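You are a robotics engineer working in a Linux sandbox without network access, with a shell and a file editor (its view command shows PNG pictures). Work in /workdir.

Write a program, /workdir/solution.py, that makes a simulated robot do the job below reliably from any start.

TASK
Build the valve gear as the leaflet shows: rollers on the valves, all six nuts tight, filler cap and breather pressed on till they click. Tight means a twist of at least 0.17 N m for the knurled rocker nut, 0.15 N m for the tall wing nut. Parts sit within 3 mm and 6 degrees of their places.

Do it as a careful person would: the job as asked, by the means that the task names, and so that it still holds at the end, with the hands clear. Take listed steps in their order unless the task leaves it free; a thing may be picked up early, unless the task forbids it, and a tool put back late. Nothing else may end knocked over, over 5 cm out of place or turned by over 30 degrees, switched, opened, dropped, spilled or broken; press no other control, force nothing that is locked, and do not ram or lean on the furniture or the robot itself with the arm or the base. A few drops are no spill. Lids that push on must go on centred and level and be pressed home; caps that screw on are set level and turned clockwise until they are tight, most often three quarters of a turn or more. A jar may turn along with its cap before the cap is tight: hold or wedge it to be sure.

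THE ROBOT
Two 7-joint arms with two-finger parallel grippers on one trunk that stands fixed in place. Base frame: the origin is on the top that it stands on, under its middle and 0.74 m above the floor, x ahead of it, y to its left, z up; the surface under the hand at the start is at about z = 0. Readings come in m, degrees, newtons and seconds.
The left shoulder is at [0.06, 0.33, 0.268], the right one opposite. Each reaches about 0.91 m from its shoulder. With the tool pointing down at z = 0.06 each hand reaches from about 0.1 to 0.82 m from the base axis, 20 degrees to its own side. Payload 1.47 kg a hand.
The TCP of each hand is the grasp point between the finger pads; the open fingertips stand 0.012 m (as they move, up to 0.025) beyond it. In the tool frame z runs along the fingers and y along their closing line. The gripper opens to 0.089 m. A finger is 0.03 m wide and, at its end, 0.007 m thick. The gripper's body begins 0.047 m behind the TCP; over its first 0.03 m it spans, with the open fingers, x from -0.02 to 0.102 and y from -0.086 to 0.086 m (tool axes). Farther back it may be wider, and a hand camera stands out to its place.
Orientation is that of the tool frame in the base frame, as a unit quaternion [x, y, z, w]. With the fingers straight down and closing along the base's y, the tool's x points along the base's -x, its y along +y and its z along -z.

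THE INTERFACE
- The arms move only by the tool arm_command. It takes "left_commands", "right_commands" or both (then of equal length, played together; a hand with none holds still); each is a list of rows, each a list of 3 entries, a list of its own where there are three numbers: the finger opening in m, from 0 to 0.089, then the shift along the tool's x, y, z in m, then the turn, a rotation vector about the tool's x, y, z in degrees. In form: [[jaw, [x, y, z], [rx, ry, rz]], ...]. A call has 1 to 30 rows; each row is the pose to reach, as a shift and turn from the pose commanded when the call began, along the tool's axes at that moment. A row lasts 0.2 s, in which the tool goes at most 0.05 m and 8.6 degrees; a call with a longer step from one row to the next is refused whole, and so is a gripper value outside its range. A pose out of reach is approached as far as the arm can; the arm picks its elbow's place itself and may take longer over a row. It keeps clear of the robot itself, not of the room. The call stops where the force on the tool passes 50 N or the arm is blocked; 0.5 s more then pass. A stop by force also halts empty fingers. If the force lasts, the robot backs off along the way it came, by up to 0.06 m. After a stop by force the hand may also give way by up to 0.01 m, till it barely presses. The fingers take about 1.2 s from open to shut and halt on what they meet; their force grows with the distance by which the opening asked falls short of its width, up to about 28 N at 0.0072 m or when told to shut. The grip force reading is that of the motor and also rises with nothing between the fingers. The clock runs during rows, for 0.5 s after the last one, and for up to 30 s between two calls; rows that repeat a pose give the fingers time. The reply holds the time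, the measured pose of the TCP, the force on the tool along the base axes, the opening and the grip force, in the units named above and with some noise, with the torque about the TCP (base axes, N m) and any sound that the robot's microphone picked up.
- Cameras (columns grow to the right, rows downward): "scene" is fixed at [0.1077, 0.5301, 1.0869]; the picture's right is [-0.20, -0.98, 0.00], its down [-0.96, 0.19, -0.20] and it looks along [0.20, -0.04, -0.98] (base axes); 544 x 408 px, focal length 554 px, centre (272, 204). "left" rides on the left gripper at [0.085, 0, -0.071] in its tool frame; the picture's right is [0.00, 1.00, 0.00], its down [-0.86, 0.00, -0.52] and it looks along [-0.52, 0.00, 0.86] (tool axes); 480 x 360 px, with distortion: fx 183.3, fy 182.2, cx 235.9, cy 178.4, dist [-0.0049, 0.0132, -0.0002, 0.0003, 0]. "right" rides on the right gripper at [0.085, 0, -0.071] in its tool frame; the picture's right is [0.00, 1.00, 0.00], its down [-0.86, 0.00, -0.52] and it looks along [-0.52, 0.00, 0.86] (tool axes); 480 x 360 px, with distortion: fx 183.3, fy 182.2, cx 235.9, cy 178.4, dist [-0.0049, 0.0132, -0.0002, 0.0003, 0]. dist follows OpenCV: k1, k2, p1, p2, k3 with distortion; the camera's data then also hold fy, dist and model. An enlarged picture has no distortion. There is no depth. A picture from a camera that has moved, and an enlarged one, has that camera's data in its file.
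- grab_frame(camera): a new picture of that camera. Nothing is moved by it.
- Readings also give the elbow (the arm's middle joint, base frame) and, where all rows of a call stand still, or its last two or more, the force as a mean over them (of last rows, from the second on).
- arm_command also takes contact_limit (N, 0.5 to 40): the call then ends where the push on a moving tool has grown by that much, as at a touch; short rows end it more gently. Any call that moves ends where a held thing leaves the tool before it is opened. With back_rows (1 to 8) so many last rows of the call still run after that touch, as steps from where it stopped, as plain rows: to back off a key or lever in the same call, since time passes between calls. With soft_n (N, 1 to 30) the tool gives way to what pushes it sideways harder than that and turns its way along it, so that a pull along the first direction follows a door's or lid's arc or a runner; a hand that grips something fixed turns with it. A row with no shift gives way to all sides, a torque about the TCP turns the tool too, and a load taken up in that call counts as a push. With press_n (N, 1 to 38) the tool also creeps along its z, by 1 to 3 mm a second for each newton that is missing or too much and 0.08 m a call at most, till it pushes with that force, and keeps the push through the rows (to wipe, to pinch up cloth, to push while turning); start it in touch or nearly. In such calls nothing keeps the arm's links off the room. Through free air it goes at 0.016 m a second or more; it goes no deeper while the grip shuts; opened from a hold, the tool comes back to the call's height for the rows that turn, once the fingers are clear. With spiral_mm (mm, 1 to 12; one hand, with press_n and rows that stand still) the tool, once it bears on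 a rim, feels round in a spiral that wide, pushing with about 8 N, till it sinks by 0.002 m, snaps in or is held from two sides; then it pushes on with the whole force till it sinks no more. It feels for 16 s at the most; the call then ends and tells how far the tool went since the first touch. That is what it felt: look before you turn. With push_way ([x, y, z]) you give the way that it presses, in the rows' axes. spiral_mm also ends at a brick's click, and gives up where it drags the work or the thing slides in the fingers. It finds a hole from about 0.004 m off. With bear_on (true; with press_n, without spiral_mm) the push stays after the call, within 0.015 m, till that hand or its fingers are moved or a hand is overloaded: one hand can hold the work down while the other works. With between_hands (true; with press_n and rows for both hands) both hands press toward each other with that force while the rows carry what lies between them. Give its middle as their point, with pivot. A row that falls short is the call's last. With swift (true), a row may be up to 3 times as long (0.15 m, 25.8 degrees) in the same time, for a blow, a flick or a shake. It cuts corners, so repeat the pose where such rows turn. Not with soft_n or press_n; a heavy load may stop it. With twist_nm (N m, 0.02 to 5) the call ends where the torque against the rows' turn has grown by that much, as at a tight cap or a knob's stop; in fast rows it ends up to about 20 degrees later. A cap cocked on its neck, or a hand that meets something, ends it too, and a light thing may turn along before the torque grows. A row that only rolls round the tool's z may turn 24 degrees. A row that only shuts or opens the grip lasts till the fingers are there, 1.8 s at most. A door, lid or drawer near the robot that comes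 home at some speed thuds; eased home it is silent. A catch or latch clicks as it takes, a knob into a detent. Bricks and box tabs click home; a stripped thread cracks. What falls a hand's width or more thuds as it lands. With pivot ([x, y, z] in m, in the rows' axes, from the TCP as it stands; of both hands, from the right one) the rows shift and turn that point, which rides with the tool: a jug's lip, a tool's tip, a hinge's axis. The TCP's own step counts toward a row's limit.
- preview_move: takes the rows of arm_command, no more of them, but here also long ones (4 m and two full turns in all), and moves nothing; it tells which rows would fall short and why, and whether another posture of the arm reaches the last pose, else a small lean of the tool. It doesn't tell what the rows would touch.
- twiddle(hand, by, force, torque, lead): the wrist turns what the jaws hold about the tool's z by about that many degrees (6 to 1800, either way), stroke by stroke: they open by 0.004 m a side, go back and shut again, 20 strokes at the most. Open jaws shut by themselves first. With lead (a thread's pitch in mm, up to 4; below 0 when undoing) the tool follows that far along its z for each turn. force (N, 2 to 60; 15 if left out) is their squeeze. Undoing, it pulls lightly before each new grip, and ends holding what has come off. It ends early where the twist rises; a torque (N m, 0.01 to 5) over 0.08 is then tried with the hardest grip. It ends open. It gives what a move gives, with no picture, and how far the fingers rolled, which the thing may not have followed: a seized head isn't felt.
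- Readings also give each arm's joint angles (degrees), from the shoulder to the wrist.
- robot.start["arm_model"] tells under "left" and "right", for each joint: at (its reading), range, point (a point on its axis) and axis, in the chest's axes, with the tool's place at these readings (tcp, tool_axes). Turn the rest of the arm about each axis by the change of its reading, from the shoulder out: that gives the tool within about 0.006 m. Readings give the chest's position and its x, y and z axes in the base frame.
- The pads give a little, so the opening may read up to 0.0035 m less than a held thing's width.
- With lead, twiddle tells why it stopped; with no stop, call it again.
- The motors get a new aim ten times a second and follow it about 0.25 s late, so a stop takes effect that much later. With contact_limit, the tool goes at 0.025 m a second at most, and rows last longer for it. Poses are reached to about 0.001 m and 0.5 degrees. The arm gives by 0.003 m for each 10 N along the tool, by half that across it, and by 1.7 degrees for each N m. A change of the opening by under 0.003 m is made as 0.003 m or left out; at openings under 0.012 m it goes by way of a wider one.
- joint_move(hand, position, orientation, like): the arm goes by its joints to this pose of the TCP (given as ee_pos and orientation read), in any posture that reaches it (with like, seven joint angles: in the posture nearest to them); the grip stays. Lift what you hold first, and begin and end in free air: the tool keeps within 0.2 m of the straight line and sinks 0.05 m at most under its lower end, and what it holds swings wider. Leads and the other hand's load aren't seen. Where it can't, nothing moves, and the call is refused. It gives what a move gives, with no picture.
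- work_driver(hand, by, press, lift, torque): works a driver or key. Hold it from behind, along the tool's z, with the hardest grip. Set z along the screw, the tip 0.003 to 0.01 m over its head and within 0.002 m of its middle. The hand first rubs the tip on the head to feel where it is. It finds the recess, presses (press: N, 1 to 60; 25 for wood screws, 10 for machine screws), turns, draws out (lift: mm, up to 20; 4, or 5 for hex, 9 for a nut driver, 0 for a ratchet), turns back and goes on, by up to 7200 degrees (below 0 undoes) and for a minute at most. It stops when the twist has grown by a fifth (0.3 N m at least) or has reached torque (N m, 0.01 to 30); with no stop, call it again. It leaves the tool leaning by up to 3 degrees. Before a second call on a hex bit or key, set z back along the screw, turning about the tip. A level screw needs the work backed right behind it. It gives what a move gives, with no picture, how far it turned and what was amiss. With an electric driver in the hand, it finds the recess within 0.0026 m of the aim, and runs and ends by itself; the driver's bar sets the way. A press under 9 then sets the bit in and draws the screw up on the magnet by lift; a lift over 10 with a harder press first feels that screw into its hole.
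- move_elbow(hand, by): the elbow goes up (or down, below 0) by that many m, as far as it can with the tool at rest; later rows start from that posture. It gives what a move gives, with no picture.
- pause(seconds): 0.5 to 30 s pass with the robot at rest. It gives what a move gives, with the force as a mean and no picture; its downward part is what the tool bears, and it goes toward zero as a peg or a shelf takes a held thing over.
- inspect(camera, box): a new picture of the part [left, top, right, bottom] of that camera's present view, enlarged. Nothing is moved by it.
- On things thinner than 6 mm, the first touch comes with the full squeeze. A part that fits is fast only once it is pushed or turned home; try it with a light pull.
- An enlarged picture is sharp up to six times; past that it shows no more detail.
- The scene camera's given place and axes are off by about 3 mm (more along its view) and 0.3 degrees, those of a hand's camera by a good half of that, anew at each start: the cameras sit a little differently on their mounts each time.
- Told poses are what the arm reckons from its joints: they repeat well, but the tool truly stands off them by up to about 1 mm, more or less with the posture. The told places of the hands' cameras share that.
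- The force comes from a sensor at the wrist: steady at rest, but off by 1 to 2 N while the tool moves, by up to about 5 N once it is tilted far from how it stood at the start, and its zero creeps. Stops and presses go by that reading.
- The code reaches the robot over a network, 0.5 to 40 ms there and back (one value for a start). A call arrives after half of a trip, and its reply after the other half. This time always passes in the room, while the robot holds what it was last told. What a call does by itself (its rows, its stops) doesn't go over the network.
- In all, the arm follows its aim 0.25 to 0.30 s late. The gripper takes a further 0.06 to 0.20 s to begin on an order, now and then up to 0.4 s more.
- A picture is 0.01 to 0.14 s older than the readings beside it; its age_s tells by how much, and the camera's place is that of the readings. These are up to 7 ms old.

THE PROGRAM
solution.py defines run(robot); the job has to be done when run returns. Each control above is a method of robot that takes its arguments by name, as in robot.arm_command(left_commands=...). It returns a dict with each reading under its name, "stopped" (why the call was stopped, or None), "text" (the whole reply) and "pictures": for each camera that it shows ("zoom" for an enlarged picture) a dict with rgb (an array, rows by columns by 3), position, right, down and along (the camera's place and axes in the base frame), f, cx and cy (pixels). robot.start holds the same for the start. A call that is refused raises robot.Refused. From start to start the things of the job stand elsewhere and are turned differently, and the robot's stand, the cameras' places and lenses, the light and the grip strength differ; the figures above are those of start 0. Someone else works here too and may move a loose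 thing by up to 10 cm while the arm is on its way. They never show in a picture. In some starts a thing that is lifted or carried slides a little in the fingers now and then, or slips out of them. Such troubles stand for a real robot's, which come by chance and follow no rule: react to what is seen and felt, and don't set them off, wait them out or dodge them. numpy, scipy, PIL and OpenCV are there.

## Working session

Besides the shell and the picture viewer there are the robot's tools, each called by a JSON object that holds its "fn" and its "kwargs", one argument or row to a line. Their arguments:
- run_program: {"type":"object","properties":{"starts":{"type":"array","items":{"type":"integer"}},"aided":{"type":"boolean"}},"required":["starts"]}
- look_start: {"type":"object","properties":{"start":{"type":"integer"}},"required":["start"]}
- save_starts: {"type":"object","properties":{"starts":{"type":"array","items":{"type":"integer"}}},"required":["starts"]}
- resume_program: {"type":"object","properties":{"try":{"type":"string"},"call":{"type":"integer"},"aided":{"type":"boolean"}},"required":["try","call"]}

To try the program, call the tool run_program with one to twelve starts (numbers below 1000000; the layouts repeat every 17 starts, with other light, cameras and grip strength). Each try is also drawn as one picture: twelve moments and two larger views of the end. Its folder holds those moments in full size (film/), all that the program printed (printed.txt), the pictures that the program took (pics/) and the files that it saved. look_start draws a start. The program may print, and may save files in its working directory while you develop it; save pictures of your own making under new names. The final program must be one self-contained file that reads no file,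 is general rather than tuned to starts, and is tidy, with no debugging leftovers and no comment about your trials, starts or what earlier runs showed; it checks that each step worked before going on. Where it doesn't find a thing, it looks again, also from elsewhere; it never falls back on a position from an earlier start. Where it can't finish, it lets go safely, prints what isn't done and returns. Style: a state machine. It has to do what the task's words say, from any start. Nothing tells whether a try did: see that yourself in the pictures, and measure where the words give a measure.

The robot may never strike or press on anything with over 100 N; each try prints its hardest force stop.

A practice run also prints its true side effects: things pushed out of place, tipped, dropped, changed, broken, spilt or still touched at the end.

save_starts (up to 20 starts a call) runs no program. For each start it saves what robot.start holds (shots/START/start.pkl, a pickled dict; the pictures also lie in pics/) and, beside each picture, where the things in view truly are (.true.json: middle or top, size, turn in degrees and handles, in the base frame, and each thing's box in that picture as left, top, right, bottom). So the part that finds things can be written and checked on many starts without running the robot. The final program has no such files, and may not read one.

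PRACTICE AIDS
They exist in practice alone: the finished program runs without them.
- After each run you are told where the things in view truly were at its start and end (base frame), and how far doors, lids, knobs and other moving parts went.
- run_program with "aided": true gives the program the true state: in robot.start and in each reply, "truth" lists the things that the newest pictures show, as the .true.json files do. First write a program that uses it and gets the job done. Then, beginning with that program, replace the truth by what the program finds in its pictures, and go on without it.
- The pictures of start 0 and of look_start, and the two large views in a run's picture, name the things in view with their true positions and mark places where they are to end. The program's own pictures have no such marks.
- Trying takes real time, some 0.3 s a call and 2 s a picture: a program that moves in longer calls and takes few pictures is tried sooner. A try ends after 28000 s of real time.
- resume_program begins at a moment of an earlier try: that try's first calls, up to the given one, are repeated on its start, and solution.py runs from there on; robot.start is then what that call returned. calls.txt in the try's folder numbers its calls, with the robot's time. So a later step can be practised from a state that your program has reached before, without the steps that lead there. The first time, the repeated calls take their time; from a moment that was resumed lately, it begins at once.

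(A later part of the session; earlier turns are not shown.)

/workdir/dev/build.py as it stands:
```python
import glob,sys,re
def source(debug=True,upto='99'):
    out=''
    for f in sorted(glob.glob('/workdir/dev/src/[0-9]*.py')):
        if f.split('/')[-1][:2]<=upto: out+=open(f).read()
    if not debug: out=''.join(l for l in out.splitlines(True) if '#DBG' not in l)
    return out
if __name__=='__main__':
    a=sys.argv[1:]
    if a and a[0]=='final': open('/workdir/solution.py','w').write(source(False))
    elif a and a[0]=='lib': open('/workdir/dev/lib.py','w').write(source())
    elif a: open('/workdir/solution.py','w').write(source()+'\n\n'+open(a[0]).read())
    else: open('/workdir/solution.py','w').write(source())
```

```bash
cd /workdir; cat dev/src/45_bench.py dev/src/47_search.py
```

```text
# ---------------------------------------------------------------- what is known to be on the bench

@dataclass(eq=False)
class Part:
    kind: Kind
    T: np.ndarray
    clarity: float = 1.5  # how plainly it last showed
    measured: bool = False
    is_fast: bool = False  # screwed tight or clicked on
    fitted: bool = False
    setbacks: int = 0
    moves: int = 0  # how often it was laid down on the way to its seat

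    @property
    def shape(self):
        return self.kind.shape

    @property
    def centre(self):
        return carry(self.T, self.shape.centre)

    @property
    def is_sure(self):
        return self.clarity > 1

    @property
    def stands(self):
        """Whether it is a long part that stands on end, as in its hole or on its peg."""
        return bool(self.kind.homes) and tilt_of(self.T) < 25


class Bench:
    """The station's pose, the parts found so far and the robot's own fixed pieces."""

    def __init__(self, feet):
        self.feet, self.station, self.parts = feet, None, []
        self.leaflet = None  # its pose in the station's frame
        self.mirages = []  # places at which a close look showed nothing
        self.failed_tools = []  # tool poses at which taking a part or laying it down has failed
        base = [drum(0, 0, 126, (0, 12), "steel"), drum(0, 0, 96, (12, 300), "steel"),
                block((-108, -40), (-30, 30), (0, 45), "steel")]
        mast = [drum(0, 0, 90, (0, 55), "steel"), block((-60, 78), (-27, 27), (55, 105), "black"),
                drum(0, 0, 45, (105, 600), "black")]
        self.robot = Shape(mast + [moved(pose(foot), solid) for foot in feet for solid in base], step=6)

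    def bodies(self, *but):
        """The shapes and poses of all things but some parts or fixed shapes."""
        fixed = [(self.robot, pose())]
        if self.station is not None:
            fixed += [(shape, self.station) for shape in (HEAD, HOLDER, TRAY, RACK, NEIGHBOURS) if shape not in but]
            fixed += [(LEAFLET, self.station @ self.leaflet)]
        return fixed + [(part.shape, part.T) for part in self.parts if part not in but]

    def solids(self, *but):
        return sum((shape.solids.at(T) for shape, T in self.bodies(*but)), Solids.of([]))

    def loose(self, kind=None):
        return [part for part in self.parts if not part.fitted and kind in (None, part.kind)]

    def neighbours(self, part, within):
        """The loose parts that come so near to a part, the nearest first."""
        solids = part.shape.solids.at(part.T)
        gaps = {other: solids.distance(carry(other.T, other.shape.cloud[::5])).min() for other in self.loose()}
        return sorted((other for other in gaps if other is not part and gaps[other] < within), key=gaps.get)

    def unsure(self):
        return [part for part in self.parts if not part.is_sure]

    def surplus(self, kind):
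        return sum(part.kind is kind and part.is_sure for part in self.parts) - len(kind.seats)

    def missing(self):
        return [kind for kind in LEAFLET_ORDER if self.surplus(kind) < 0]

    def is_known(self, guess):
        return any(span(guess.centre, part.centre) < 0.01 for part in self.parts if part.is_sure)

    def note(self, part):
        """Takes a part into the list, in place of less plain guesses at the same thing; tells whether it did."""
        rivals = [other for other in self.loose() if span(other.centre[:2], part.centre[:2]) < (
            0.012 if other.is_sure and part.is_sure else 0.025)]
        if (part.clarity < 0.6 or any(other.is_sure or other.clarity > part.clarity for other in rivals)
                or part.clarity < 1.4 and any(span(place[:2], part.centre[:2]) < 0.02 for place in self.mirages)):
            return False
        self.parts = [other for other in self.parts if other not in rivals] + [part]
        return True

    def forget(self, part):
        self.parts.remove(part)
        self.mirages.append(part.centre)

    def within(self, points, margin=0.0):
        """Which points lie over this station's share of the bench, grown by a margin."""
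        xy = carry(inverse(self.station), points)[..., :2]
        return ((xy + margin > BENCH_TOP[0]) & (xy - margin < BENCH_TOP[1])).all(-1)

    def covers(self, points):
        """Which points lie where a part can be: over the bench, but not behind the leaflet or in the robot."""
        behind, along, _ = carry(inverse(self.station @ self.leaflet), points).T
        return (self.within(points, 0.015) & ((behind < -0.002) | (np.abs(along) > 0.222))
                & (self.robot.solids.distance(points) > 0.004))

    def floor(self, point):
        """The height of the bench, or of the plate on it, under a point."""
        plates = Solids.of([HEAD.list[0], HEAD.list[2], HOLDER.list[0], *TRAY.list[:5], *RACK.list[:3]]).at(self.station)
        under = (np.abs(plates.local(point[None]))[:, 0, :2] < plates.half[:, :2]).all(1)
        return max((plates.frames[:, 2, 3] + plates.half[:, 2])[under], default=0.0)

    def levelled(self, shape, T):
        """The pose nearest to T in which the shape lies squarely on the floor under it."""
        up = max(np.vstack([T[:3, :3].T, -T[:3, :3].T]), key=lambda axis: axis[2])
        T = centred(shape, swung(up, Z) @ pose(axes=T[:3, :3]), carry(T, shape.centre))
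        return shift(z=self.floor(carry(T, shape.centre)) - carry(T, shape.cloud)[:, 2].min()) @ T

    def resting(self, shape, turned, picture, pixel):
        """The pose of a shape, turned so, whose centre a pixel shows if it lies on the floor."""
        height = shape.height(turned)
        floor = self.floor(picture.on_level(pixel, height + 0.01))
        return centred(shape, turned, picture.on_level(pixel, height + floor * (floor < 0.03)))

    def can_lie(self, part):
        """Whether a part in this pose would be on the bench, and neither hang in the air nor be sunk in the station."""
        depth = -(STATION.solids + RACK.solids).at(self.station).distance(carry(part.T, part.shape.cloud)).min()
        fall = -Relief(self.solids(part)).rise(part.T[None], columns(part.shape.cloud), 2)[0]
        return depth < 6 * MM and fall < 5 * MM and self.covers(part.centre[None])[0]

    def obstacles(self, *but):
        return Obstacles([carry(T, shape.cloud) for shape, T in self.bodies(*but)])


class Obstacles:
    """Points on the surfaces of things, to measure gaps against."""

    def __init__(self, clouds):
        self.clouds = [(cloud, cloud.min(0), cloud.max(0)) for cloud in clouds]

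    def gap(self, solids, most=0.02):
        """The gap between the solids and the nearest thing, the bench top included, up to most."""
        extent = (np.abs(solids.frames[:, :3, :3]) * solids.half[:, None]).sum(2)
        low, high = solids.frames[:, :3, 3] - extent, solids.frames[:, :3, 3] + extent
        gap = min(most, low[:, 2].min())
        for cloud, cloud_low, cloud_high in self.clouds:
            close = ((low - most < cloud_high) & (high + most > cloud_low)).all(1)
            if close.any():
                inside = ((cloud > low[close].min(0) - most) & (cloud < high[close].max(0) + most)).all(1)
                if inside.any():
                    gap = min(gap, solids[close].distances(cloud[inside]).min())
        return gap


class Relief:
    """The bench as seen from above: the height of the highest thing on each square millimetre."""
    CORNER = np.array([-0.4, -0.7, 0])

    def __init__(self, solids):
        self.heights, self.grown = np.zeros((1800, 1300), np.float32), {}
        for hull in sorted(solids.hulls(), key=lambda hull: hull[:, 2].max()):
            pixels = np.round((hull - self.CORNER)[:, :2] / MM).astype(np.int32)
            cv2.fillConvexPoly(self.heights, cv2.convexHull(pixels), float(hull[:, 2].max()))

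    def usual_height(self, points):
        return float(np.median(sample(self.heights, (points - self.CORNER)[None, :, :2] / MM)))

    def rise(self, tools, points, leeway):
        """How far each tool pose has to rise for its points to be above all things, grown by leeway (mm)."""
        if leeway not in self.grown:
            disc = cv2.getStructuringElement(cv2.MORPH_ELLIPSE, (2 * abs(leeway) + 1,) * 2)
            self.grown[leeway] = (cv2.dilate if leeway > 0 else cv2.erode)(self.heights, disc)
        rows, rises = (pose(-self.CORNER) @ tools).astype(np.float32), [np.zeros(0)]
        for i in range(0, len(rows), 200):
            x, y, z = (rows[i:i + 200, k] @ points for k in range(3))
            rises.append((cv2.remap(self.grown[leeway], x / MM, y / MM, cv2.INTER_NEAREST) - z).max(1))
        return np.concatenate(rises)


# ---------------------------------------------------------------- finding things in pictures

def sweep(picture, patches, places):
    """The likeliest poses, over some places and all headings, of patches: points that should be bright in an image."""
    guesses = []
    for yaw in range(-180, 180, 10):
        scores = 0
        for points, image in patches:
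            pixels = picture.project(places[:, None] + carry(turn(Z, yaw), points))
            scores = scores + (sample(image, pixels) * picture.inside(pixels)).mean(1) / len(patches)
        guesses.append((scores.max(), pose(places[scores.argmax()]) @ turn(Z, yaw)))
    return sorted(guesses, key=lambda guess: -guess[0])


def find_station(picture):
    """The station's pose in a wide picture, or None: first by its light and dark plates, then by their edges."""
    pattern = np.array([(x, y, 1) for x in (-0.8, 0, 0.8) for y in (-0.8, -0.3, 0.3, 0.8)])
    patches = [(carry(plate.T, pattern * plate.half), picture.tints[plate.colour])
               for plate in (HEAD.list[2], HOLDER.list[0], TRAY.list[0])]
    beside = [(x, y, 0) for x in (-0.09, 0.09) for y in np.arange(-0.3, 0.31, 0.1)]
    guesses = sweep(picture, patches + [(beside, picture.tints["green"])], box_of_shifts((240, 560, 0), 10) + (0.36, 0.2, 0))
    shifts, found = box_of_shifts((24, 24, 0), 3), []
    for _, guess in guesses[:3]:
        for T in (guess @ turn(Z, d) for d in (-4, -2, 0, 2, 4)):
            scores = merits([picture], STATION, T, shifts, 3, None)
            found.append((scores.max(), pose(shifts[scores.argmax()]) @ T))
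    fit = Fit.of([picture], STATION, max(found, key=lambda f: f[0])[1], stiffness((5, 5, 1, 0.2, 0.2, 2)), None,
                 tolerances=(3, 2, 1.5, 1.5))
    say('station', fit)  #DBG
    return fit.T if fit.edges > 0.3 and fit.tint > 0.6 else None


def find_leaflet(picture, station):
    """The pose, in the station's frame, of the middle of the leaflet's foot: where the bench's green ends."""
    def greens(T, x, ys):
        points = carry(station @ T, np.outer(ys, Y) + x * X)
        pixels = picture.project(points)
        is_seen = picture.inside(pixels) & ~picture.hand.hide(points, picture.eye)
        return (sample(picture.tints["green"], pixels[None])[0] - 0.5) * is_seen

    ys = np.arange(-0.17, 0.17, 0.005)
    T = max((shift(x * MM) @ turn(Z, yaw) for x in range(224, 260) for yaw in np.arange(-5, 5, 0.5)),
            key=lambda T: (greens(T, -0.004, ys) - greens(T, 0.004, ys)).sum())
    ys = np.arange(-0.28, 0.28, 0.002)
    green = greens(T, 0.012, ys)
    return T @ shift(y=max(ys[110:171], key=lambda y: green @ np.sign(np.abs(ys - y) - 0.218) - abs(y)))


def centred(shape, turned, centre):
    return pose(centre - turned[:3, :3] @ shape.centre, turned[:3, :3])


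def headings(kind, rest):
    """A way of lying, in steps round the vertical."""
    if kind.is_round and abs(rest[2, 2]) > 0.5:
        return [rest]
    step = min(15.0, np.degrees(5 * MM / kind.shape.reach))
    return [turn(Z, yaw) @ rest for yaw in np.arange(0, 180 if len(kind.twins) > 1 else 360, step)]


def about_centre(shape, T, vector):
    return nudge(T, np.append(np.zeros(3), np.radians(vector)), carry(T, shape.centre))


def best_shifts(pictures, shape, poses, shifts, blur, others, count):
    """The best few of the poses, each moved by the shift that suits it."""
    found = []
    for T in poses:
        scores = merits(pictures, shape, T, shifts, blur, others)
        found.append((scores.max(), pose(shifts[scores.argmax()]) @ T))
    return [T for _, T in sorted(found, key=lambda f: -f[0])[:count]]


@dataclass
class Fit:
    """A pose of a shape, with how much it explains and the shares of its edges and colour that are there."""
    T: np.ndarray
    merit: float
    edges: float
    tint: float

    @staticmethod
    def at(pictures, shape, T, others):
        edges, length, tint, area = np.sum([(*edges_found(p, shape, T, others), scores[0], area) for p in pictures
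                                            for scores, area in [tint_scores(p, shape, T, STAY, others)]], 0)
        return Fit(T, merit(edges, length, tint, area), edges / max(length, 0.04), tint / max(area, 5e-5))

    @staticmethod
    def of(pictures, shape, T, belief, others, **options):
        return Fit.at(pictures, shape, refine(pictures, shape, T, belief, others, **options), others)

    def clarity(self, kind):
        """How plainly a part of this kind shows: above 1 it is there."""
        return min(self.edges / (kind.plain_fallen if 45 < tilt_of(self.T) < 135 else kind.plain), self.tint / 0.45)

    def __repr__(self): return f'<{show(self.T)} m{self.merit:.0f} e{self.edges:.2f} t{self.tint:.2f}>'  #DBG


def best_of(fits):
    return max(fits, key=lambda fit: fit.merit)


def rough_fit(picture, kind, pixel, reach, bench, others):
    """The best pose of a part that lies flat about where a pixel of one picture points."""
    step, shape, poses = max(2.0, reach / 7), kind.shape, []
    for rest in kind.rests:
        lying = [bench.resting(shape, turned, picture, pixel) for turned in headings(kind, rest)]
        poses += best_shifts([picture], shape, lying, box_of_shifts((reach, reach, 0), step), 0.7 * step, others, 2)
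    belief = stiffness((4, 4, 1 + 0.05 * shape.reach / MM, 3, 3, 8))
    return best_of(Fit.of([picture], shape, T, belief, others, tolerances=(2, 1.5, 1, 0.8)) for T in poses)


def full_fit(pictures, kind, centre, bench, others):
    """The best pose of a part near a point, whichever way it lies or leans, from pictures of several sides."""
    shape, fits, coarse = kind.shape, [], max(1.0, kind.shape.reach / 0.04)
    belief, tolerances = stiffness((5, 5, 5, 12, 12, 12)), np.geomspace(2 * coarse, 0.7, round(4 * coarse ** 0.5))
    for rest in kind.rests:
        poses = [centred(shape, turned, centre) for turned in headings(kind, rest)]
        poses = best_shifts(pictures, shape, poses, box_of_shifts((7.5, 7.5, 7.5), 2.5), 1.7, others, 3)
        if kind is ROCKERS:
            poses = [poses[0], about_centre(shape, poses[0], 180 * Z)]
        for T in poses:
            leaning = [about_centre(shape, T, spin(Z * way) @ X * lean) for lean in kind.leans for way in range(0, 360, 45)]
            leaning = best_shifts(pictures, shape, leaning, coarse * box_of_shifts((3, 3, 3), 1.5), coarse, others, 2)
            fits += [Fit.of(pictures, shape, start, belief, others, tolerances=tolerances) for start in [T] + leaning]
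    return polished(pictures, shape, [fit.T for fit in sorted(fits, key=lambda fit: -fit.merit)[:3]], bench, others)


def standing_fit(pictures, part, others):
    """The best pose of a part that stands on end; where it does not show plainly, it may be turned or higher."""
    kind, belief = part.kind, stiffness((1, 1, 0.7, 0.2, 0.2, 10))
    T = pose(part.T[:3, 3]) @ turn(Z, yaw_of(part.T))
    fits = [Fit.of(pictures, kind.shape, T, belief, others)]
    if fits[0].clarity(kind) < 1.4:
        poses = [T @ turned for turned in ALL_ROUND[:1 if kind.is_round else 12]]
        poses = best_shifts(pictures, kind.shape, poses, box_of_shifts((4.5, 4.5, 12), 1.5), 1.2, others, 2)
        fits += [Fit.of(pictures, kind.shape, T, belief, others) for T in poses]
    return best_of(fits)


def polished(pictures, shape, poses, bench, others):
    """The best close fit from some poses; lying squarely on the floor is preferred where it explains as much."""
    free = best_of(Fit.of(pictures, shape, T, stiffness((5, 5, 5, 12, 12, 12)), others,
                          tolerances=(1, 0.7, 0.5, 0.5, 0.4)) for T in poses)
    flat = Fit.of(pictures, shape, bench.levelled(shape, free.T), stiffness((2, 2, 0.5, 0.3, 0.3, 3)), others,
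                  tolerances=(1, 0.6, 0.4, 0.4))
    return flat if flat.merit > 0.94 * free.merit else free


def silhouette(picture, solids, grown=0.0):
    """The polygons that some solids cover in a picture."""
    for points in solids.hulls(grown):
        points = points[(points - picture.eye) @ picture.T[:3, 2] > 0.01]
        yield cv2.convexHull(np.clip(picture.project(points), -9000, 9000).astype(np.int32)) if len(points) else None


def unexplained(picture, bench):
    """The pixels that show neither the bench top nor anything known on it."""
    odd = 1 - picture.tints["green"]
    for shape in (RACK, TRAY, HOLDER):
        for solid, polygon in zip(shape.list, silhouette(picture, shape.solids.at(bench.station))):
            if polygon is not None:
                inside = cv2.fillConvexPoly(np.zeros(odd.shape, np.uint8), polygon, 1) > 0
                own = picture.tints["steel" if solid.colour == "cream" else solid.colour]
                odd[inside] = np.minimum(1 - picture.tints["green"], 1 - own)[inside]
    known = sum((part.shape.solids.at(part.T) for part in bench.parts if part.is_sure),
                bench.robot.solids + (LEAFLET.solids.at(bench.leaflet) + HEAD.solids).at(bench.station) + picture.hand)
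    odd = (odd > 0.5).astype(np.uint8)
    for polygon in silhouette(picture, known, 2.5 * MM):
        if polygon is not None:
            cv2.fillConvexPoly(odd, polygon, 0)
    return odd


def blobs(picture, mask, thinnest):
    """The middle pixel and the diagonal (mm) of each blob in a mask that is no thinner than so many millimetres."""
    size = 2 * int(thinnest * MM * picture.f[0] / picture.eye[2] / 2) + 1
    mask = cv2.morphologyEx(mask, cv2.MORPH_OPEN, cv2.getStructuringElement(cv2.MORPH_ELLIPSE, (size, size)))
    for contour in cv2.findContours(mask, cv2.RETR_EXTERNAL, cv2.CHAIN_APPROX_SIMPLE)[0]:
        middle, sides, _ = cv2.minAreaRect(contour)
        if picture.inside(contour[:, 0], 1).all():
            yield np.array(middle), span(sides) / picture.scale(picture.on_level(middle, 0.01)) / MM


def rings_on_plates(picture, bench):
    """Pixels at which a nut's outline shows on or beside the dark plates, where its colour does not stand out."""
    shifts, others = box_of_shifts((24, 24, 0), 1.5), bench.solids(*bench.unsure())
    for x, y in itertools.product(np.arange(-0.06, 0.22, 0.045), np.arange(-0.3, 0.32, 0.045)):
        centre = carry(bench.station, (x, y, 0))
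        T = pose(centre + min(bench.floor(centre), 0.022) * Z)
        if picture.inside(picture.project(T[:3, 3]), -20):
            scores, length = edge_scores(picture, NUT, T, shifts, 1.0 * MM, None)
            top = carry(T, (0, 0, 0.015)) + shifts[scores.argmax()]
            if length > 0.04 and scores.max() > 0.4 * length and not others.hide(top[None], picture.eye)[0]:
                yield picture.project(top - 0.0075 * Z)


def sightings(picture, bench, kinds):
    """Yields what a picture shows besides known things: a pixel, a length (mm) and the kinds that it may be."""
    odd, small = unexplained(picture, bench), [kind for kind in kinds if kind.is_small]
    places = carry(bench.station, box_of_shifts((360, 360, 0), 10))
    places = places[bench.covers(places) & picture.inside(picture.project(places))]
    for kind in (kind for kind in kinds if not kind.is_small):
        points, normals, colours, _ = kind.shape.skin
        points = points[(normals[:, 2] > 0.9) & (colours == kind.tint)]
        image = cv2.blur(odd * picture.tints[kind.tint], (5, 5))
        if len(places) and image.sum() > 100:
            score, T = sweep(picture, [(points[::len(points) // 50] + 0.005 * Z, image)], places)[0]
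            if score > 0.4:
                yield picture.project(carry(T, kind.shape.centre)), 2 * kind.shape.reach / MM + 16, [kind]
    for pixel, length in blobs(picture, odd * bench.within(picture.on_level(picture.pixels, 0.0)), 5):
        if 16 < length < 140:
            yield pixel, length, [kind for kind in small if length > kind.shape.reach / MM]
    if NUTS in kinds:
        for pixel in rings_on_plates(picture, bench):
            yield pixel, 2 * NUT.reach / MM, [NUTS]


def guesses_on_head(picture, kind, bench):
    """The likeliest few poses of a part that may have dropped on the head, or on what is fitted there."""
    shape, relief, shifts, fits = kind.shape, Relief(bench.solids()), box_of_shifts((18, 18, 0), 3), []
    for place in carry(bench.station, box_of_shifts((36, 108, 0), 36)):
        poses, level = [], relief.usual_height(place + shifts / 2)
        for rest in kind.rests:
            lying = [centred(shape, turned, (*place[:2], level + shape.height(rest))) for turned in headings(kind, rest)]
            poses += best_shifts([picture], shape, lying, shifts, 2, None, 1)
        belief = stiffness((4, 4, 6, 8, 8, 8))
        fits.append(best_of(Fit.of([picture], shape, T, belief, None, tolerances=(2, 1.4, 1, 0.7)) for T in poses))
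    fits = [fit for fit in fits if fit.clarity(kind) > 0.8 and not bench.is_known(Part(kind, fit.T))]
    fits.sort(key=lambda fit: -fit.merit)
    say('  on head', picture.name, kind.name, *fits[:5])  #DBG
    return [Part(kind, tidied(kind, fit.T), clarity) for fit, clarity in zip(fits, (0.9, 0.85, 0.8))]


def grounded(picture, shape, fit, bench, others):
    """The fit moved along the line of sight till the shape rests on the floor: one picture tells little of distance."""
    T = bench.resting(shape, fit.T, picture, picture.project(carry(fit.T, shape.centre)))
    if -2 * MM < fit.T[2, 3] - T[2, 3] < 6 * MM:
        return fit
    return Fit.of([picture], shape, T, stiffness((4, 4, 1.5, 5, 5, 8)), others, tolerances=(1.2, 0.8, 0.6))


def recognised(pictures, kinds, point, length, bench, others):
    """The part, of one of these kinds, that explains best a thing of some length (mm) at a point."""
    pixel, fits = pictures[0].project(point), {}
    for kind in kinds:
        reach = 6 + min(20.0, abs(length / 2 - kind.shape.reach / MM))
        fits[kind] = rough_fit(pictures[0], kind, pixel, reach, bench, others)
    ranked = sorted(kinds, key=lambda kind: -fits[kind].merit)
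    if len(pictures) > 1 or ranked[0].is_small and fits[ranked[0]].clarity(ranked[0]) < 1.3:
        fits = {kind: full_fit(pictures, kind, carry(fits[kind].T, kind.shape.centre), bench, others)
                for kind in ranked[:1 + 2 * len(pictures)] if fits[kind].tint > 0.25 or kind is ranked[0]}
    if len(pictures) == 1:
        fits = {kind: grounded(pictures[0], kind.shape, fit, bench, others) for kind, fit in fits.items()}
    kind = max(fits, key=lambda kind: fits[kind].merit)
    say('   recognised', [p.name for p in pictures], round(length), kind.name, fits[kind], *(f'{k.name[-5:]}:{f.merit:.0f}' for k, f in fits.items()))  #DBG
    return Part(kind, tidied(kind, fits[kind].T), fits[kind].clarity(kind))
```

```bash
cd /workdir; cat dev/dv.py | head -90; head -50 runs/030_start97/pictures.txt | cut -c1-150
```

```text
import sys,json,glob,pickle,time
sys.path.insert(0,'/workdir/dev')
import build
exec(compile(build.source(),'/workdir/dev/lib.py','exec'))
open('/workdir/dev/lib.py','w').write(build.source())
from PIL import Image
np.set_printoptions(precision=4,suppress=True,linewidth=170)
def rundir(run): return glob.glob(f'/workdir/runs/{run:03d}_*')[0]
def raw(run,n):
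    f=glob.glob(f'{rundir(run)}/pics/{n:03d}_*.png')[0]
    d=json.load(open(f[:-4]+'.json')); d['rgb']=np.array(Image.open(f).convert('RGB')); return d
def load(run,n,mount=None): return Picture(raw(run,n),mount)
def overlay(p,items,k=2,gain=1,crop=None,others=None):
    im=p.rgb if gain==1 else (255*(p.rgb/255.)**(1/gain)).astype(np.uint8)
    im=cv2.resize(im,None,fx=k,fy=k,interpolation=cv2.INTER_CUBIC); allp=[]
    for j,(s,T) in enumerate(items):
        _,px,n=p.outline(s,T,others); allp.append(px)
        for u in (px+0.5)*k-0.5: cv2.circle(im,tuple(np.round(u*16).astype(int).tolist()),14,[(0,255,255),(255,0,255),(0,255,0)][j%3],-1,cv2.LINE_AA,4)
    if crop is not None and len(np.vstack(allp)):
        a=np.vstack(allp); lo=np.maximum(0,(a.min(0)-crop)*k).astype(int); hi=((a.max(0)+crop)*k).astype(int); im=im[lo[1]:hi[1],lo[0]:hi[0]]
    return im
def save(ims,cols=1,out='/workdir/v/a.png',cell=None,labels=None):
    if cell: ims=[cv2.resize(i,None,fx=min(cell[0]/i.shape[1],cell[1]/i.shape[0]),fy=min(cell[0]/i.shape[1],cell[1]/i.shape[0]),interpolation=cv2.INTER_AREA) for i in ims]
    h=max(i.shape[0] for i in ims); w=max(i.shape[1] for i in ims); cols=min(cols,len(ims))
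    M=np.zeros((h*((len(ims)+cols-1)//cols),w*cols,3),np.uint8)
    for k,i in enumerate(ims):
        M[(k//cols)*h:(k//cols)*h+i.shape[0],(k%cols)*w:(k%cols)*w+i.shape[1]]=i
        if labels: cv2.putText(M,str(labels[k]),((k%cols)*w+3,(k//cols)*h+13),cv2.FONT_HERSHEY_SIMPLEX,0.42,(0,255,255),1,cv2.LINE_AA)
    Image.fromarray(M).save(out)
def say(*a): print(*a)
TR=pickle.load(open('/workdir/dev/truth.pkl','rb'))
class Run:
    def __init__(s,name):
        s.d=f'/workdir/runs/{name}'; s.start=int(name.split('start')[-1]); s.meta={}
        for l in open(s.d+'/pictures.txt'): m=eval(l); s.meta[m['n']]=m
        s.log=open(s.d+'/log.txt').read().split('\n'); s.mount=None; s.H=shift(*TR[s.start%17]['H'],0)
        if os.path.exists(s.d+'/cal.pkl'): s.H,s.mount=pickle.load(open(s.d+'/cal.pkl','rb'))
    def pic(s,n):
        f=glob.glob(f'{s.d}/pics/{n:03d}_*.png')[0]; d=json.load(open(f[:-4]+'.json')); d['rgb']=np.array(Image.open(f).convert('RGB')); m=s.meta[n]
        p=Picture(d,np.array(m['tool']),m['width'],np.array(m['mount']) if s.mount is None else s.mount); p.name=n; p.tool=np.array(m['tool']); p.truth=m.get('truth'); p.width=m['width']; return p
    def heads(s): return [s.pic(int(l.split()[1])) for l in s.log if l.startswith('head ')]
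    def survey(s): return [s.pic(int(l.split()[1])) for l in s.log if l[:1].isdigit()]
    def closes(s,name=''):
        for l in s.log:
            if l.startswith('close') and name in l:
                c=np.array(eval('['+l.split('[')[1])); ns=eval('['+l.split('[')[2]); nm=l[6:l.index('[')-1]
                th=[x for x in s.things() if x['name']==nm and span(x['centre'],c)<0.003]
                yield nm,c,(th[0] if th else None),[s.pic(n) for n in ns]
    def things(s): return pickle.load(open(s.d+'/things.pkl','rb'))
    def bench(s):
        b=Bench([np.array([0.06,0.33,0]),np.array([0.06,-0.33,0])]); b.station=s.H; b.leaflet=shift(0.24); return b
import os
D13=[f'013_start{s}' for s in (18,19,20,21,22,23,24,25,26,28,30,33)]
DropJob=Job
def job_at(name,pick):
    from resume import states
    d=pick(states(name)); job,_=restore(d)
    for a in (job.arm,job.idle_arm):
        if not hasattr(a.chain,'wall'): a.chain.wall=job.bench.station@WALL
    return job,d
{'n': 5, 't': 6.1, 'tool': [[-0.93798, 0.00556, -0.34664, 0.36], [0.00626, 0.99998, -0.00091, 0.3001], [0.34662, -0.00303, -0.938, 0.42], [0.0, 0.0, 0
{'n': 8, 't': 17.6, 'tool': [[-0.97791, 0.00618, -0.20893, 0.357], [0.00576, 0.99998, 0.00262, 0.095], [0.20894, 0.00136, -0.97793, 0.2344], [0.0, 0.0
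{'n': 12, 't': 24.7, 'tool': [[-0.00197, 0.99999, -0.00248, 0.2909], [0.91465, 0.0008, -0.40425, 0.1476], [-0.40425, -0.00306, -0.91464, 0.2402], [0.0
{'n': 14, 't': 28.6, 'tool': [[0.97838, -0.00377, 0.20679, 0.2221], [-0.00418, -0.99999, 0.00157, 0.0951], [0.20678, -0.0024, -0.97838, 0.2351], [0.0,
{'n': 17, 't': 32.6, 'tool': [[-0.00168, -1.0, -0.00109, 0.2899], [-0.91409, 0.00109, 0.40552, 0.0429], [-0.40551, 0.00168, -0.91409, 0.24], [0.0, 0.0
{'n': 19, 't': 35.4, 'tool': [[-0.00155, -1.0, 0.00126, 0.1501], [-0.97782, 0.00126, -0.20945, -0.0391], [0.20945, -0.00155, -0.97782, 0.2545], [0.0, 
{'n': 23, 't': 38.7, 'tool': [[-0.00031, -0.99998, -0.00565, 0.1098], [-0.99392, -0.00031, 0.11014, 0.1466], [-0.11014, 0.00565, -0.9939, 0.2645], [0.
{'n': 24, 't': 38.7, 'tool': [[-0.00031, -0.99998, -0.00565, 0.1098], [-0.99392, -0.00031, 0.11014, 0.1466], [-0.11014, 0.00565, -0.9939, 0.2645], [0.
{'n': 25, 't': 38.7, 'tool': [[-0.00031, -0.99998, -0.00565, 0.1098], [-0.99392, -0.00031, 0.11014, 0.1466], [-0.11014, 0.00565, -0.9939, 0.2645], [0.
{'n': 28, 't': 44.0, 'tool': [[-0.00141, -1.0, -0.00014, 0.4362], [-0.97983, 0.00141, -0.19981, 0.1888], [0.19981, -0.00014, -0.97983, 0.2545], [0.0, 
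{'n': 30, 't': 47.3, 'tool': [[-0.00436, -0.99999, 0.00097, 0.4761], [-0.97897, 0.00407, -0.20395, -0.0685], [0.20394, -0.00184, -0.97898, 0.2538], [0
{'n': 33, 't': 51.6, 'tool': [[-0.00296, -0.99999, 0.00111, 0.5309], [-0.97837, 0.00267, -0.20684, 0.4285], [0.20684, -0.0017, -0.97837, 0.2545], [0.0
{'n': 35, 't': 55.3, 'tool': [[-0.00141, -1.0, -0.00015, 0.1215], [-0.97811, 0.00141, -0.20807, 0.4693], [0.20807, -0.00015, -0.97811, 0.2555], [0.0, 
{'n': 40, 't': 61.8, 'tool': [[-0.00829, -0.90549, -0.42429, 0.2055], [-0.97151, -0.09321, 0.2179, -0.0163], [-0.23686, 0.41401, -0.87892, 0.2367], [0
{'n': 41, 't': 61.8, 'tool': [[-0.00829, -0.90549, -0.42429, 0.2055], [-0.97151, -0.09321, 0.2179, -0.0163], [-0.23686, 0.41401, -0.87892, 0.2367], [0
{'n': 44, 't': 65.1, 'tool': [[-0.01224, -0.90242, -0.43069, 0.2572], [-0.97126, -0.09166, 0.21965, -0.1467], [-0.23769, 0.421, -0.87537, 0.2365], [0.
{'n': 46, 't': 69.5, 'tool': [[-0.01364, -0.99989, -0.00567, 0.3906], [-0.97885, 0.01451, -0.20405, 0.3808], [0.20411, 0.00277, -0.97894, 0.2552], [0.
{'n': 49, 't': 73.9, 'tool': [[-0.01442, -0.99988, -0.00491, 0.4463], [-0.99442, 0.01383, 0.10456, -0.127], [-0.10448, 0.00639, -0.99451, 0.2631], [0.
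{'n': 55, 't': 82.3, 'tool': [[-0.9946, 0.02007, 0.10181, 0.0727], [0.01986, 0.9998, -0.00302, 0.1702], [-0.10185, -0.00098, -0.9948, 0.2644], [0.0, 0
{'n': 56, 't': 82.3, 'tool': [[-0.9946, 0.02007, 0.10181, 0.0727], [0.01986, 0.9998, -0.00302, 0.1702], [-0.10185, -0.00098, -0.9948, 0.2644], [0.0, 0
{'n': 59, 't': 86.9, 'tool': [[-0.99887, 0.04701, 0.00701, 0.4474], [0.04444, 0.97605, -0.21298, 0.1807], [-0.01685, -0.21243, -0.97703, 0.2573], [0.0
{'n': 60, 't': 86.9, 'tool': [[-0.99887, 0.04701, 0.00701, 0.4474], [0.04444, 0.97605, -0.21298, 0.1807], [-0.01685, -0.21243, -0.97703, 0.2573], [0.0
{'n': 61, 't': 86.9, 'tool': [[-0.99887, 0.04701, 0.00701, 0.4474], [0.04444, 0.97605, -0.21298, 0.1807], [-0.01685, -0.21243, -0.97703, 0.2573], [0.0
{'n': 68, 't': 98.6, 'tool': [[-0.96623, 0.13325, 0.22057, 0.024], [0.02948, 0.90746, -0.41909, 0.5129], [-0.256, -0.39844, -0.88074, 0.2387], [0.0, 0
{'n': 76, 't': 110.0, 'tool': [[-0.02869, -0.99956, -0.00699, 0.2717], [-0.99412, 0.0278, 0.10463, -0.2349], [-0.10439, 0.00995, -0.99449, 0.2639], [0
{'n': 79, 't': 112.5, 'tool': [[0.03888, -0.95066, -0.30779, 0.1601], [-0.97747, 0.02777, -0.20926, -0.1589], [0.20748, 0.30899, -0.92816, 0.2425], [0
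{'n': 81, 't': 118.0, 'tool': [[0.71841, -0.67903, 0.15101, 0.5062], [-0.41555, -0.59303, -0.68967, 0.5327], [0.55786, 0.43271, -0.70821, 0.1799], [0.
{'n': 84, 't': 122.2, 'tool': [[0.25392, -0.96581, 0.05234, 0.2722], [-0.94422, -0.25925, -0.20307, 0.1587], [0.2097, 0.00214, -0.97776, 0.2154], [0.0
{'n': 87, 't': 146.7, 'tool': [[0.30161, -0.92127, -0.24556, 0.311], [-0.94557, -0.25604, -0.20084, 0.2022], [0.12215, 0.29277, -0.94835, 0.1818], [0.
{'n': 89, 't': 149.3, 'tool': [[-0.44785, -0.88879, -0.09737, 0.322], [-0.76223, 0.43645, -0.47802, 0.231], [0.46736, -0.13986, -0.87293, 0.1578], [0.
{'n': 92, 't': 155.0, 'tool': [[-0.94665, -0.24948, -0.20401, 0.3288], [-0.24401, 0.96838, -0.05194, 0.0883], [0.21052, 0.00061, -0.97759, 0.1492], [0
{'n': 94, 't': 157.3, 'tool': [[-0.92109, -0.31579, 0.22774, 0.2801], [-0.21636, 0.90146, 0.37492, 0.0391], [-0.32369, 0.29606, -0.89865, 0.1655], [0.
{'n': 96, 't': 160.4, 'tool': [[-0.96855, -0.24824, 0.01673, 0.2854], [-0.24186, 0.95518, 0.17071, 0.0796], [-0.05836, 0.16129, -0.98518, 0.1928], [0.
{'n': 98, 't': 162.7, 'tool': [[-0.94902, -0.24116, -0.20299, 0.3132], [-0.15967, 0.92301, -0.35008, 0.1451], [0.27178, -0.29982, -0.91446, 0.1696], [
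{'n': 101, 't': 173.4, 'tool': [[-0.96564, -0.1621, -0.20315, 0.3319], [-0.15921, 0.98677, -0.03058, 0.1663], [0.20542, 0.00281, -0.97867, 0.1585], [0
{'n': 103, 't': 175.6, 'tool': [[-0.94383, -0.24075, 0.22634, 0.2828], [-0.13853, 0.91015, 0.39044, 0.1168], [-0.3, 0.33715, -0.89237, 0.1727], [0.0, 
{'n': 105, 't': 179.7, 'tool': [[-0.54328, -0.76902, -0.33684, 0.4065], [-0.82633, 0.56072, 0.05263, 0.2115], [0.1484, 0.30693, -0.94009, 0.1293], [0.
{'n': 107, 't': 182.0, 'tool': [[-0.59265, -0.79939, 0.09864, 0.3509], [-0.76279, 0.5177, -0.38748, 0.2651], [0.25869, -0.30489, -0.91658, 0.1222], [0
{'n': 110, 't': 194.6, 'tool': [[-0.97025, -0.12602, -0.20673, 0.332], [-0.0542, 0.94524, -0.32185, 0.0688], [0.23597, -0.30107, -0.92394, 0.1498], [0
{'n': 112, 't': 196.9, 'tool': [[-0.99635, -0.0851, 0.00725, 0.3084], [-0.08181, 0.97527, 0.20534, 0.01], [-0.02454, 0.204, -0.97866, 0.1682], [0.0, 0
{'n': 114, 't': 200.7, 'tool': [[-0.99471, -0.10184, 0.01364, 0.3231], [-0.09694, 0.97417, 0.20396, 0.2257], [-0.03406, 0.20155, -0.97888, 0.1255], [0
{'n': 116, 't': 203.5, 'tool': [[-0.52427, -0.73418, -0.4314, 0.351], [-0.75588, 0.63453, -0.16128, 0.2967], [0.39215, 0.24154, -0.88763, 0.0963], [0.
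{'n': 119, 't': 217.1, 'tool': [[-0.56914, -0.81656, 0.09649, 0.3355], [-0.81634, 0.57519, 0.05245, -0.1618], [-0.09833, -0.04891, -0.99395, 0.1783], 
{'n': 121, 't': 219.4, 'tool': [[-0.47005, -0.77786, -0.41712, 0.4025], [-0.79911, 0.57572, -0.17311, -0.1326], [0.3748, 0.25196, -0.89221, 0.1457], [
{'n': 124, 't': 223.7, 'tool': [[-0.97708, -0.21282, 0.00419, 0.3253], [-0.21283, 0.97709, -0.00156, -0.1898], [-0.00376, -0.00242, -0.99999, 0.1286],
{'n': 132, 't': 233.5, 'tool': [[-0.97708, -0.21282, 0.00398, 0.325], [-0.21282, 0.97709, 0.00043, -0.1898], [-0.00398, -0.00043, -0.99999, 0.139], [0
{'n': 139, 't': 243.7, 'tool': [[1.0, -0.002, -0.002, 0.315], [-0.002, -1.0, 0.0, 0.0323], [-0.002, 0.0, -1.0, 0.135], [0.0, 0.0, 0.0, 1.0]], 'width':
{'n': 144, 't': 253.6, 'tool': [[1.0, -0.002, -0.002, 0.3158], [-0.002, -1.0, 0.0, 0.0322], [-0.002, 0.0, -1.0, 0.1416], [0.0, 0.0, 0.0, 1.0]], 'width
{'n': 146, 't': 255.9, 'tool': [[0.99459, -0.00399, -0.10382, 0.2997], [-0.00399, -0.99999, 0.00021, -0.1484], [-0.10382, 0.00021, -0.9946, 0.1781], [
{'n': 149, 't': 259.0, 'tool': [[0.64711, -0.67305, 0.35813, 0.2507], [-0.73736, -0.6719, 0.06963, -0.127], [0.19377, -0.30913, -0.93107, 0.1569], [0.
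```

```bash
cd /workdir; cat dev/src/40_vision.py
```

```text
# ---------------------------------------------------------------- pictures

class Picture:
    """A picture of the hand camera, with the tool's pose and opening; `mount` corrects the told camera frame."""

    def __init__(self, data, tool, width, mount):
        self.rgb = np.asarray(data["rgb"], np.uint8)
        u, _, vt = np.linalg.svd(np.array([data["right"], data["down"], data["along"]], float).T)
        self.told = pose(carry(tool, CAMERA[:3, 3]), u @ vt)
        self.T, self.hand = self.told @ mount, gripper(round(width / MM)).at(tool)
        self.f = np.array([data["f"], data.get("fy", data["f"])], float)
        self.middle = np.array([data["cx"], data["cy"]], float) - 0.5
        self.dist = data.get("dist")
        self.size, self.spreads = np.array(self.rgb.shape[1::-1]), {}

    @property
    def eye(self):
        return self.T[:3, 3]

    def project(self, points):
        v = (np.asarray(points) - self.eye) @ self.T[:3, :3]
        xy = v[..., :2] / np.maximum(v[..., 2:], 1e-3)
        if self.dist is not None:
            r2 = np.minimum((xy ** 2).sum(-1, keepdims=True), 4.0)
            xy = xy * (1 + r2 * (self.dist[0] + r2 * self.dist[1]))
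        return xy * self.f + self.middle

    def on_level(self, pixels, height):
        """The points at that height which some pixels show."""
        rays = np.insert((pixels - self.middle) / self.f, 2, 1, axis=-1) @ self.T[:3, :3].T
        return self.eye + rays * (height - self.eye[2]) / np.minimum(rays[..., 2:], -0.05)

    @property
    def pixels(self):
        return np.dstack(np.meshgrid(*map(np.arange, self.size)))

    def inside(self, pixels, border=3):
        return ((pixels >= border) & (pixels <= self.size - 1 - border)).all(-1)

    def scale(self, point):
        """Pixels to the metre at that point."""
        return self.f[0] / max((point - self.eye) @ self.T[:3, 2], 0.02)

    def blockers(self, others):
        return self.hand if others is None else others + self.hand

    @cached_property
    def tones(self):
        """The picture on a logarithmic scale, on which edges count alike in light and in shade."""
        return np.log(cv2.GaussianBlur(self.rgb.astype(np.float32), (0, 0), 0.9) + 18)

    @cached_property
    def tints(self):
        """How well each pixel suits each colour, from 0 to 1; colours are judged against the bench's green."""
        r, g, b = cv2.split(np.log(cv2.GaussianBlur(self.rgb.astype(np.float32), (0, 0), 1.0) + 8))
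        hues = np.dstack([r - g, g - b, (r + g + b) / 3])
        bare = (r - g < 0.06) & (g - b > 0.15) & (g - b < 0.5) & (2 * g - r - b > 0.24) & (g > 3.8)
        hues = hues - (np.median(hues[bare], 0) if bare.sum() > 3000 else BENCH_GREEN)
        local = cv2.blur(cv2.blur(np.dstack([hues * bare[..., None], bare]), (61, 61)), (61, 61))
        warm, yellow, light = cv2.split(hues - local[..., :3] / (local[..., 3:] + 0.03))
        green = (ramp(yellow - warm, -0.22, -0.12) * ramp(yellow, 0.22, 0.12) * ramp(light, -1.4, -1.0)
                 * ramp(light, 0.4, 0.25))
        grey = (1 - green) * ramp(yellow, 0.25, 0.1) * ramp(warm, 0.5, 0.35)
        golden = ramp(yellow, 0.12, 0.25) * ramp(yellow - 1.3 * warm, -0.05, 0.1)
        dark, bright = grey * ramp(light, 0.3, 0.1), ramp(light, 0.15, 0.3)
        return {"green": green, "steel": grey, "dark": dark, "black": dark, "cream": grey * ramp(light, -0.1, 0.2),
                "gold": np.maximum(golden, 0.35 + 0.5 * bright - 0.35 * dark), "yellow": golden,
                "blue": grey * ramp(yellow, 0.1, -0.35), "red": ramp(warm - yellow, 0.3, 0.6),
                "cork": ramp(warm, 0.17, 0.27) * ramp(yellow - 0.45 * warm, -0.12, 0.0) * (1 - golden)}

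    @cached_property
    def ridges(self):
        """Thin lines along the edges, as two channels that hold twice the edge's direction."""
        gx, gy = (cv2.Sobel(self.tones, cv2.CV_32F, dx, 1 - dx, scale=0.125) for dx in (1, 0))
        xx, yy, xy = (gx * gx).sum(2), (gy * gy).sum(2), (gx * gy).sum(2)
        power, way = xx + yy, 0.5 * np.arctan2(2 * xy, xx - yy)
        here, across = self.pixels, np.dstack([np.cos(way), np.sin(way)])
        crest = (power >= sample(power, here + across)) & (power > sample(power, here - across))
        weight = crest * np.abs(across).max(2) / (power + EDGE_CONTRAST ** 2)
        return np.dstack([(xx - yy) * weight, 2 * xy * weight]).astype(np.float32)

    def spread_ridges(self, sigma):
        sigma = max(0.8, round(sigma * 2) / 2)
        if sigma not in self.spreads:
            blurred = cv2.GaussianBlur(self.ridges, (0, 0), sigma) * np.float32(2.6 * sigma)
            self.spreads[sigma] = blurred / np.maximum(1, np.linalg.norm(blurred, axis=2, keepdims=True))
        return self.spreads[sigma]

    def outline(self, shape, T, others=None):
        """The shape's visible edge points, their pixels and the edges' normals in the picture."""
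        points, tangents = shape.edges_seen(T, self.eye, self.blockers(others))
        pixels = self.project(points)
        along = self.project(points + 0.1 * MM * tangents) - pixels
        keep = self.inside(pixels) & (np.linalg.norm(along, axis=1) > 0.02 * MM * self.scale(T[:3, 3]))
        return points[keep], pixels[keep], unit(along[keep]) @ np.array([[0, 1], [-1, 0]])

    def edges_across(self, pixels, normals, tolerance):
        """For each pixel, the offset along its normal of the likeliest edge, and a weight from 0 to 1."""
        n = int(np.clip(np.ceil(2.5 * tolerance) + 2, 4, 30))
        offsets = np.arange(-n, n + 1) * max(1.0, 2.5 * tolerance / (n - 2))
        line = pixels[:, None] + offsets[:, None] * normals[:, None]
        aside = 1.5 * normals[:, None, ::-1] * (1, -1)
        left, middle, right = (sample(self.tones, line + k * aside) for k in (-1, 0, 1))
        profile = (left + middle + right) / 3
        across = np.linalg.norm(profile[:, 2:] - profile[:, :-2], axis=2) / (offsets[2] - offsets[0])
        along = np.linalg.norm(right - left, axis=2)[:, 2:-2] / 3
        before, peak, after = across[:, :-2], across[:, 1:-1], across[:, 2:]
        where = offsets[2:-2] + (offsets[1] - offsets[0]) * np.clip(
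            0.5 * (before - after) / np.minimum(before - 2 * peak + after, -1e-9), -0.5, 0.5)
        strength = (peak >= before) & (peak > after)
        strength = strength * peak ** 2 / (peak ** 2 + EDGE_CONTRAST ** 2 + 3 * along ** 2)
        merit = strength * (peak + 1e-9) ** 0.25 * np.exp(-0.5 * (where / tolerance) ** 2)
        best = np.arange(len(pixels)), merit.argmax(1)
        return where[best], strength[best] * np.exp(-0.5 * (where[best] / tolerance) ** 2)


EDGE_CONTRAST = 0.04
BENCH_GREEN = np.float32([-0.03, 0.31, 4.7])


def ramp(value, zero, one):
    return np.clip((value - zero) / (one - zero), 0, 1)


def sample(image, pixels):
    at = np.asarray(pixels, np.float32)
    return cv2.remap(image, at[..., 0], at[..., 1], cv2.INTER_LINEAR, borderMode=cv2.BORDER_REPLICATE)


# ---------------------------------------------------------------- fitting a shape to pictures

def edge_equations(picture, shape, T, others, tolerance):
    """Normal equations for a small move of the shape about its centre."""
    centre = carry(T, shape.centre)
    points, pixels, normals = picture.outline(shape, T, others)
    if len(points) < 6:
        return np.zeros((6, 6)), np.zeros(6)
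    scale = picture.scale(centre)
    offsets, weights = picture.edges_across(pixels, normals, max(tolerance * scale, 0.9))
    slope = np.stack([((picture.project(points + 1e-5 * a) - pixels) * normals).sum(1) for a in (X, Y, Z)], 1) / 1e-5
    J = np.hstack([slope, np.cross(points - centre, slope)])
    noise = max(0.5, 0.2 * MM * scale) ** 2 * max(1.0, len(points) / 40)
    return (J.T * weights) @ J / noise, (J.T * weights) @ offsets / noise


def stiffness(slack, axes=np.eye(3)):
    """The weight of a belief that a pose is right to within slack (3 lengths in mm, 3 angles) along some axes."""
    B = np.kron(np.eye(2), axes[:3, :3])
    return B @ np.diag(1 / np.append(np.array(slack[:3]) * MM, np.radians(slack[3:])) ** 2) @ B.T


def difference(T, start, shape):
    return np.append(carry(T, shape.centre) - carry(start, shape.centre), np.radians(spin_of(T @ inverse(start))))


def refine(pictures, shape, T, belief, others=None, prior=None, tolerances=(1.5, 1.0, 0.7, 0.5, 0.35, 0.35)):
    """Moves the shape from T till its edges lie on those in the pictures, looking ever less far (mm) for them."""
    prior = T if prior is None else prior
    for tolerance in tolerances:
        A, b = (sum(v) for v in zip(*(edge_equations(p, shape, T, others, tolerance * MM) for p in pictures)))
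        T = nudge(T, np.linalg.solve(A + belief, b - belief @ difference(T, prior, shape)), carry(T, shape.centre))
    return T


def box_of_shifts(reach, step, axes=np.eye(3)):
    """A grid of shifts out to reach (three lengths, mm) along some axes."""
    ranges = [np.arange(-int(r / step), int(r / step) + 1) * step * MM for r in reach]
    return np.stack(np.meshgrid(*ranges), -1).reshape(-1, 3) @ axes[:3, :3].T


STAY = np.zeros((1, 3))


def edge_lengths(pixels, normals, every, width):
    """The length of edge (pixels) that every so many points stand for; edges that coincide are counted once."""
    at = (pixels / width).astype(np.float32)
    ways = np.column_stack([normals[:, 0] ** 2 - normals[:, 1] ** 2, 2 * normals[:, 0] * normals[:, 1]]).astype(np.float32)
    apart = (at[::every] ** 2).sum(1)[:, None] + (at ** 2).sum(1) - 2 * at[::every] @ at.T
    crowd = (np.maximum(0, 1 - apart) * np.maximum(0, ways[::every] @ ways.T)).sum(1)
    return every * width * 4 / 3 / crowd, ways[::every]


def edge_scores(picture, shape, T, shifts, blur, others):
    """For each shift of the shape, the length of its edges that lie on the picture's; and the length in view."""
    centre = carry(T, shape.centre)
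    _, pixels, normals = picture.outline(shape, T, others)
    if not len(pixels):
        return np.zeros(len(shifts)), 0
    every, scale = max(1, len(pixels) // 140), picture.scale(centre)
    lengths, ways = edge_lengths(pixels, normals, every, max(1.4 * shape.step, 1.6 * blur) * scale)
    moves = picture.project(centre + shifts) - picture.project(centre)
    found = sample(picture.spread_ridges(blur * scale), moves[:, None] + pixels[::every])
    return found.reshape(len(shifts), -1) @ (ways * lengths[:, None]).ravel() / scale, lengths.sum() / scale


def edges_found(picture, shape, T, others):
    """The length of the shape's edges that lie closely on the picture's, and the length in view."""
    _, pixels, normals = picture.outline(shape, T, others)
    if not len(pixels):
        return 0.0, 0.0
    scale = picture.scale(carry(T, shape.centre))
    lengths = edge_lengths(pixels, normals, 1, 1.4 * shape.step * scale)[0] / scale
    return picture.edges_across(pixels, normals, max(0.9, 0.5 * MM * scale))[1] @ lengths, lengths.sum()


def tint_scores(picture, shape, T, shifts, others):
    """For each shift of the shape, the area of its skin that has the right colour; and the area in view."""
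    centre = carry(T, shape.centre)
    points, colours, weights = shape.skin_seen(T, picture.eye, picture.blockers(others))
    pixels = picture.project(points)
    weights = weights * picture.inside(pixels) * (1.4 * shape.step) ** 2
    every = max(1, len(points) // (100 if len(shifts) > 1 else 2000))
    moves, scores = picture.project(centre + shifts) - picture.project(centre), np.zeros(len(shifts))
    for colour in set(colours[::every]):
        which = np.nonzero(colours[::every] == colour)[0] * every
        scores += sample(picture.tints[colour], moves[:, None] + pixels[which]) @ weights[which]
    return scores * weights.sum() / max(weights[::every].sum(), 1e-12), weights.sum()


def merit(edges, length, tint, area):
    """How much a shape explains of a picture, in millimetres of edge."""
    return (edges - 0.25 * length) / MM + 0.25 * (tint - 0.5 * area) / MM ** 2


def merits(pictures, shape, T, shifts, blur, others):
    return sum(merit(*edge_scores(p, shape, T, shifts, blur * MM, others), *tint_scores(p, shape, T, shifts, others))
               for p in pictures)


def slide(pictures, shape, T, shifts, blur, others=None):
    """T moved by whichever of the shifts suits the edges best."""
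    scores = sum(edge_scores(p, shape, T, shifts, blur * MM, others)[0] for p in pictures)
    return pose(shifts[np.argmax(scores)]) @ T


def calibrate(pictures, station):
    """Fits the head's pose and the error in the camera's mounting to pictures of the head from several sides."""
    prior = shift(*station[:2, 3]) @ turn(Z, yaw_of(station))
    A, b = np.zeros((12, 12)), np.zeros(12)
    A[:6, :6], A[6:, 6:] = stiffness((50, 50, 0.5, 0.15, 0.15, 5)), stiffness((1.7, 1.7, 1.7, 0.2, 0.2, 0.2))
    for picture in pictures:
        T = slide([picture], HEAD, station, box_of_shifts((7, 7, 0), 1), 1.2)
        T = refine([picture], HEAD, T, stiffness((5, 5, 3, 0.3, 0.3, 1)))
        measured = edge_equations(picture, HEAD, T, None, 0.4 * MM)[0]
        weight = np.linalg.inv(np.linalg.inv(measured + np.eye(6)) + np.linalg.inv(stiffness((0.6,) * 3 + (0.1,) * 3)))
        R, arm = picture.told[:3, :3], carry(T, HEAD.centre) - picture.eye
        J = np.hstack([np.eye(6), -np.block([[R, np.cross(R.T, arm).T], [np.zeros((3, 3)), R]])])
        A, b = A + J.T @ weight @ J, b + J.T @ weight @ difference(T, prior, HEAD)
        say('  head view', picture.name, show(T))  #DBG
    answer = np.linalg.solve(A, b)
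    return nudge(prior, answer[:6], carry(prior, HEAD.centre)), nudge(pose(), answer[6:], np.zeros(3))
```

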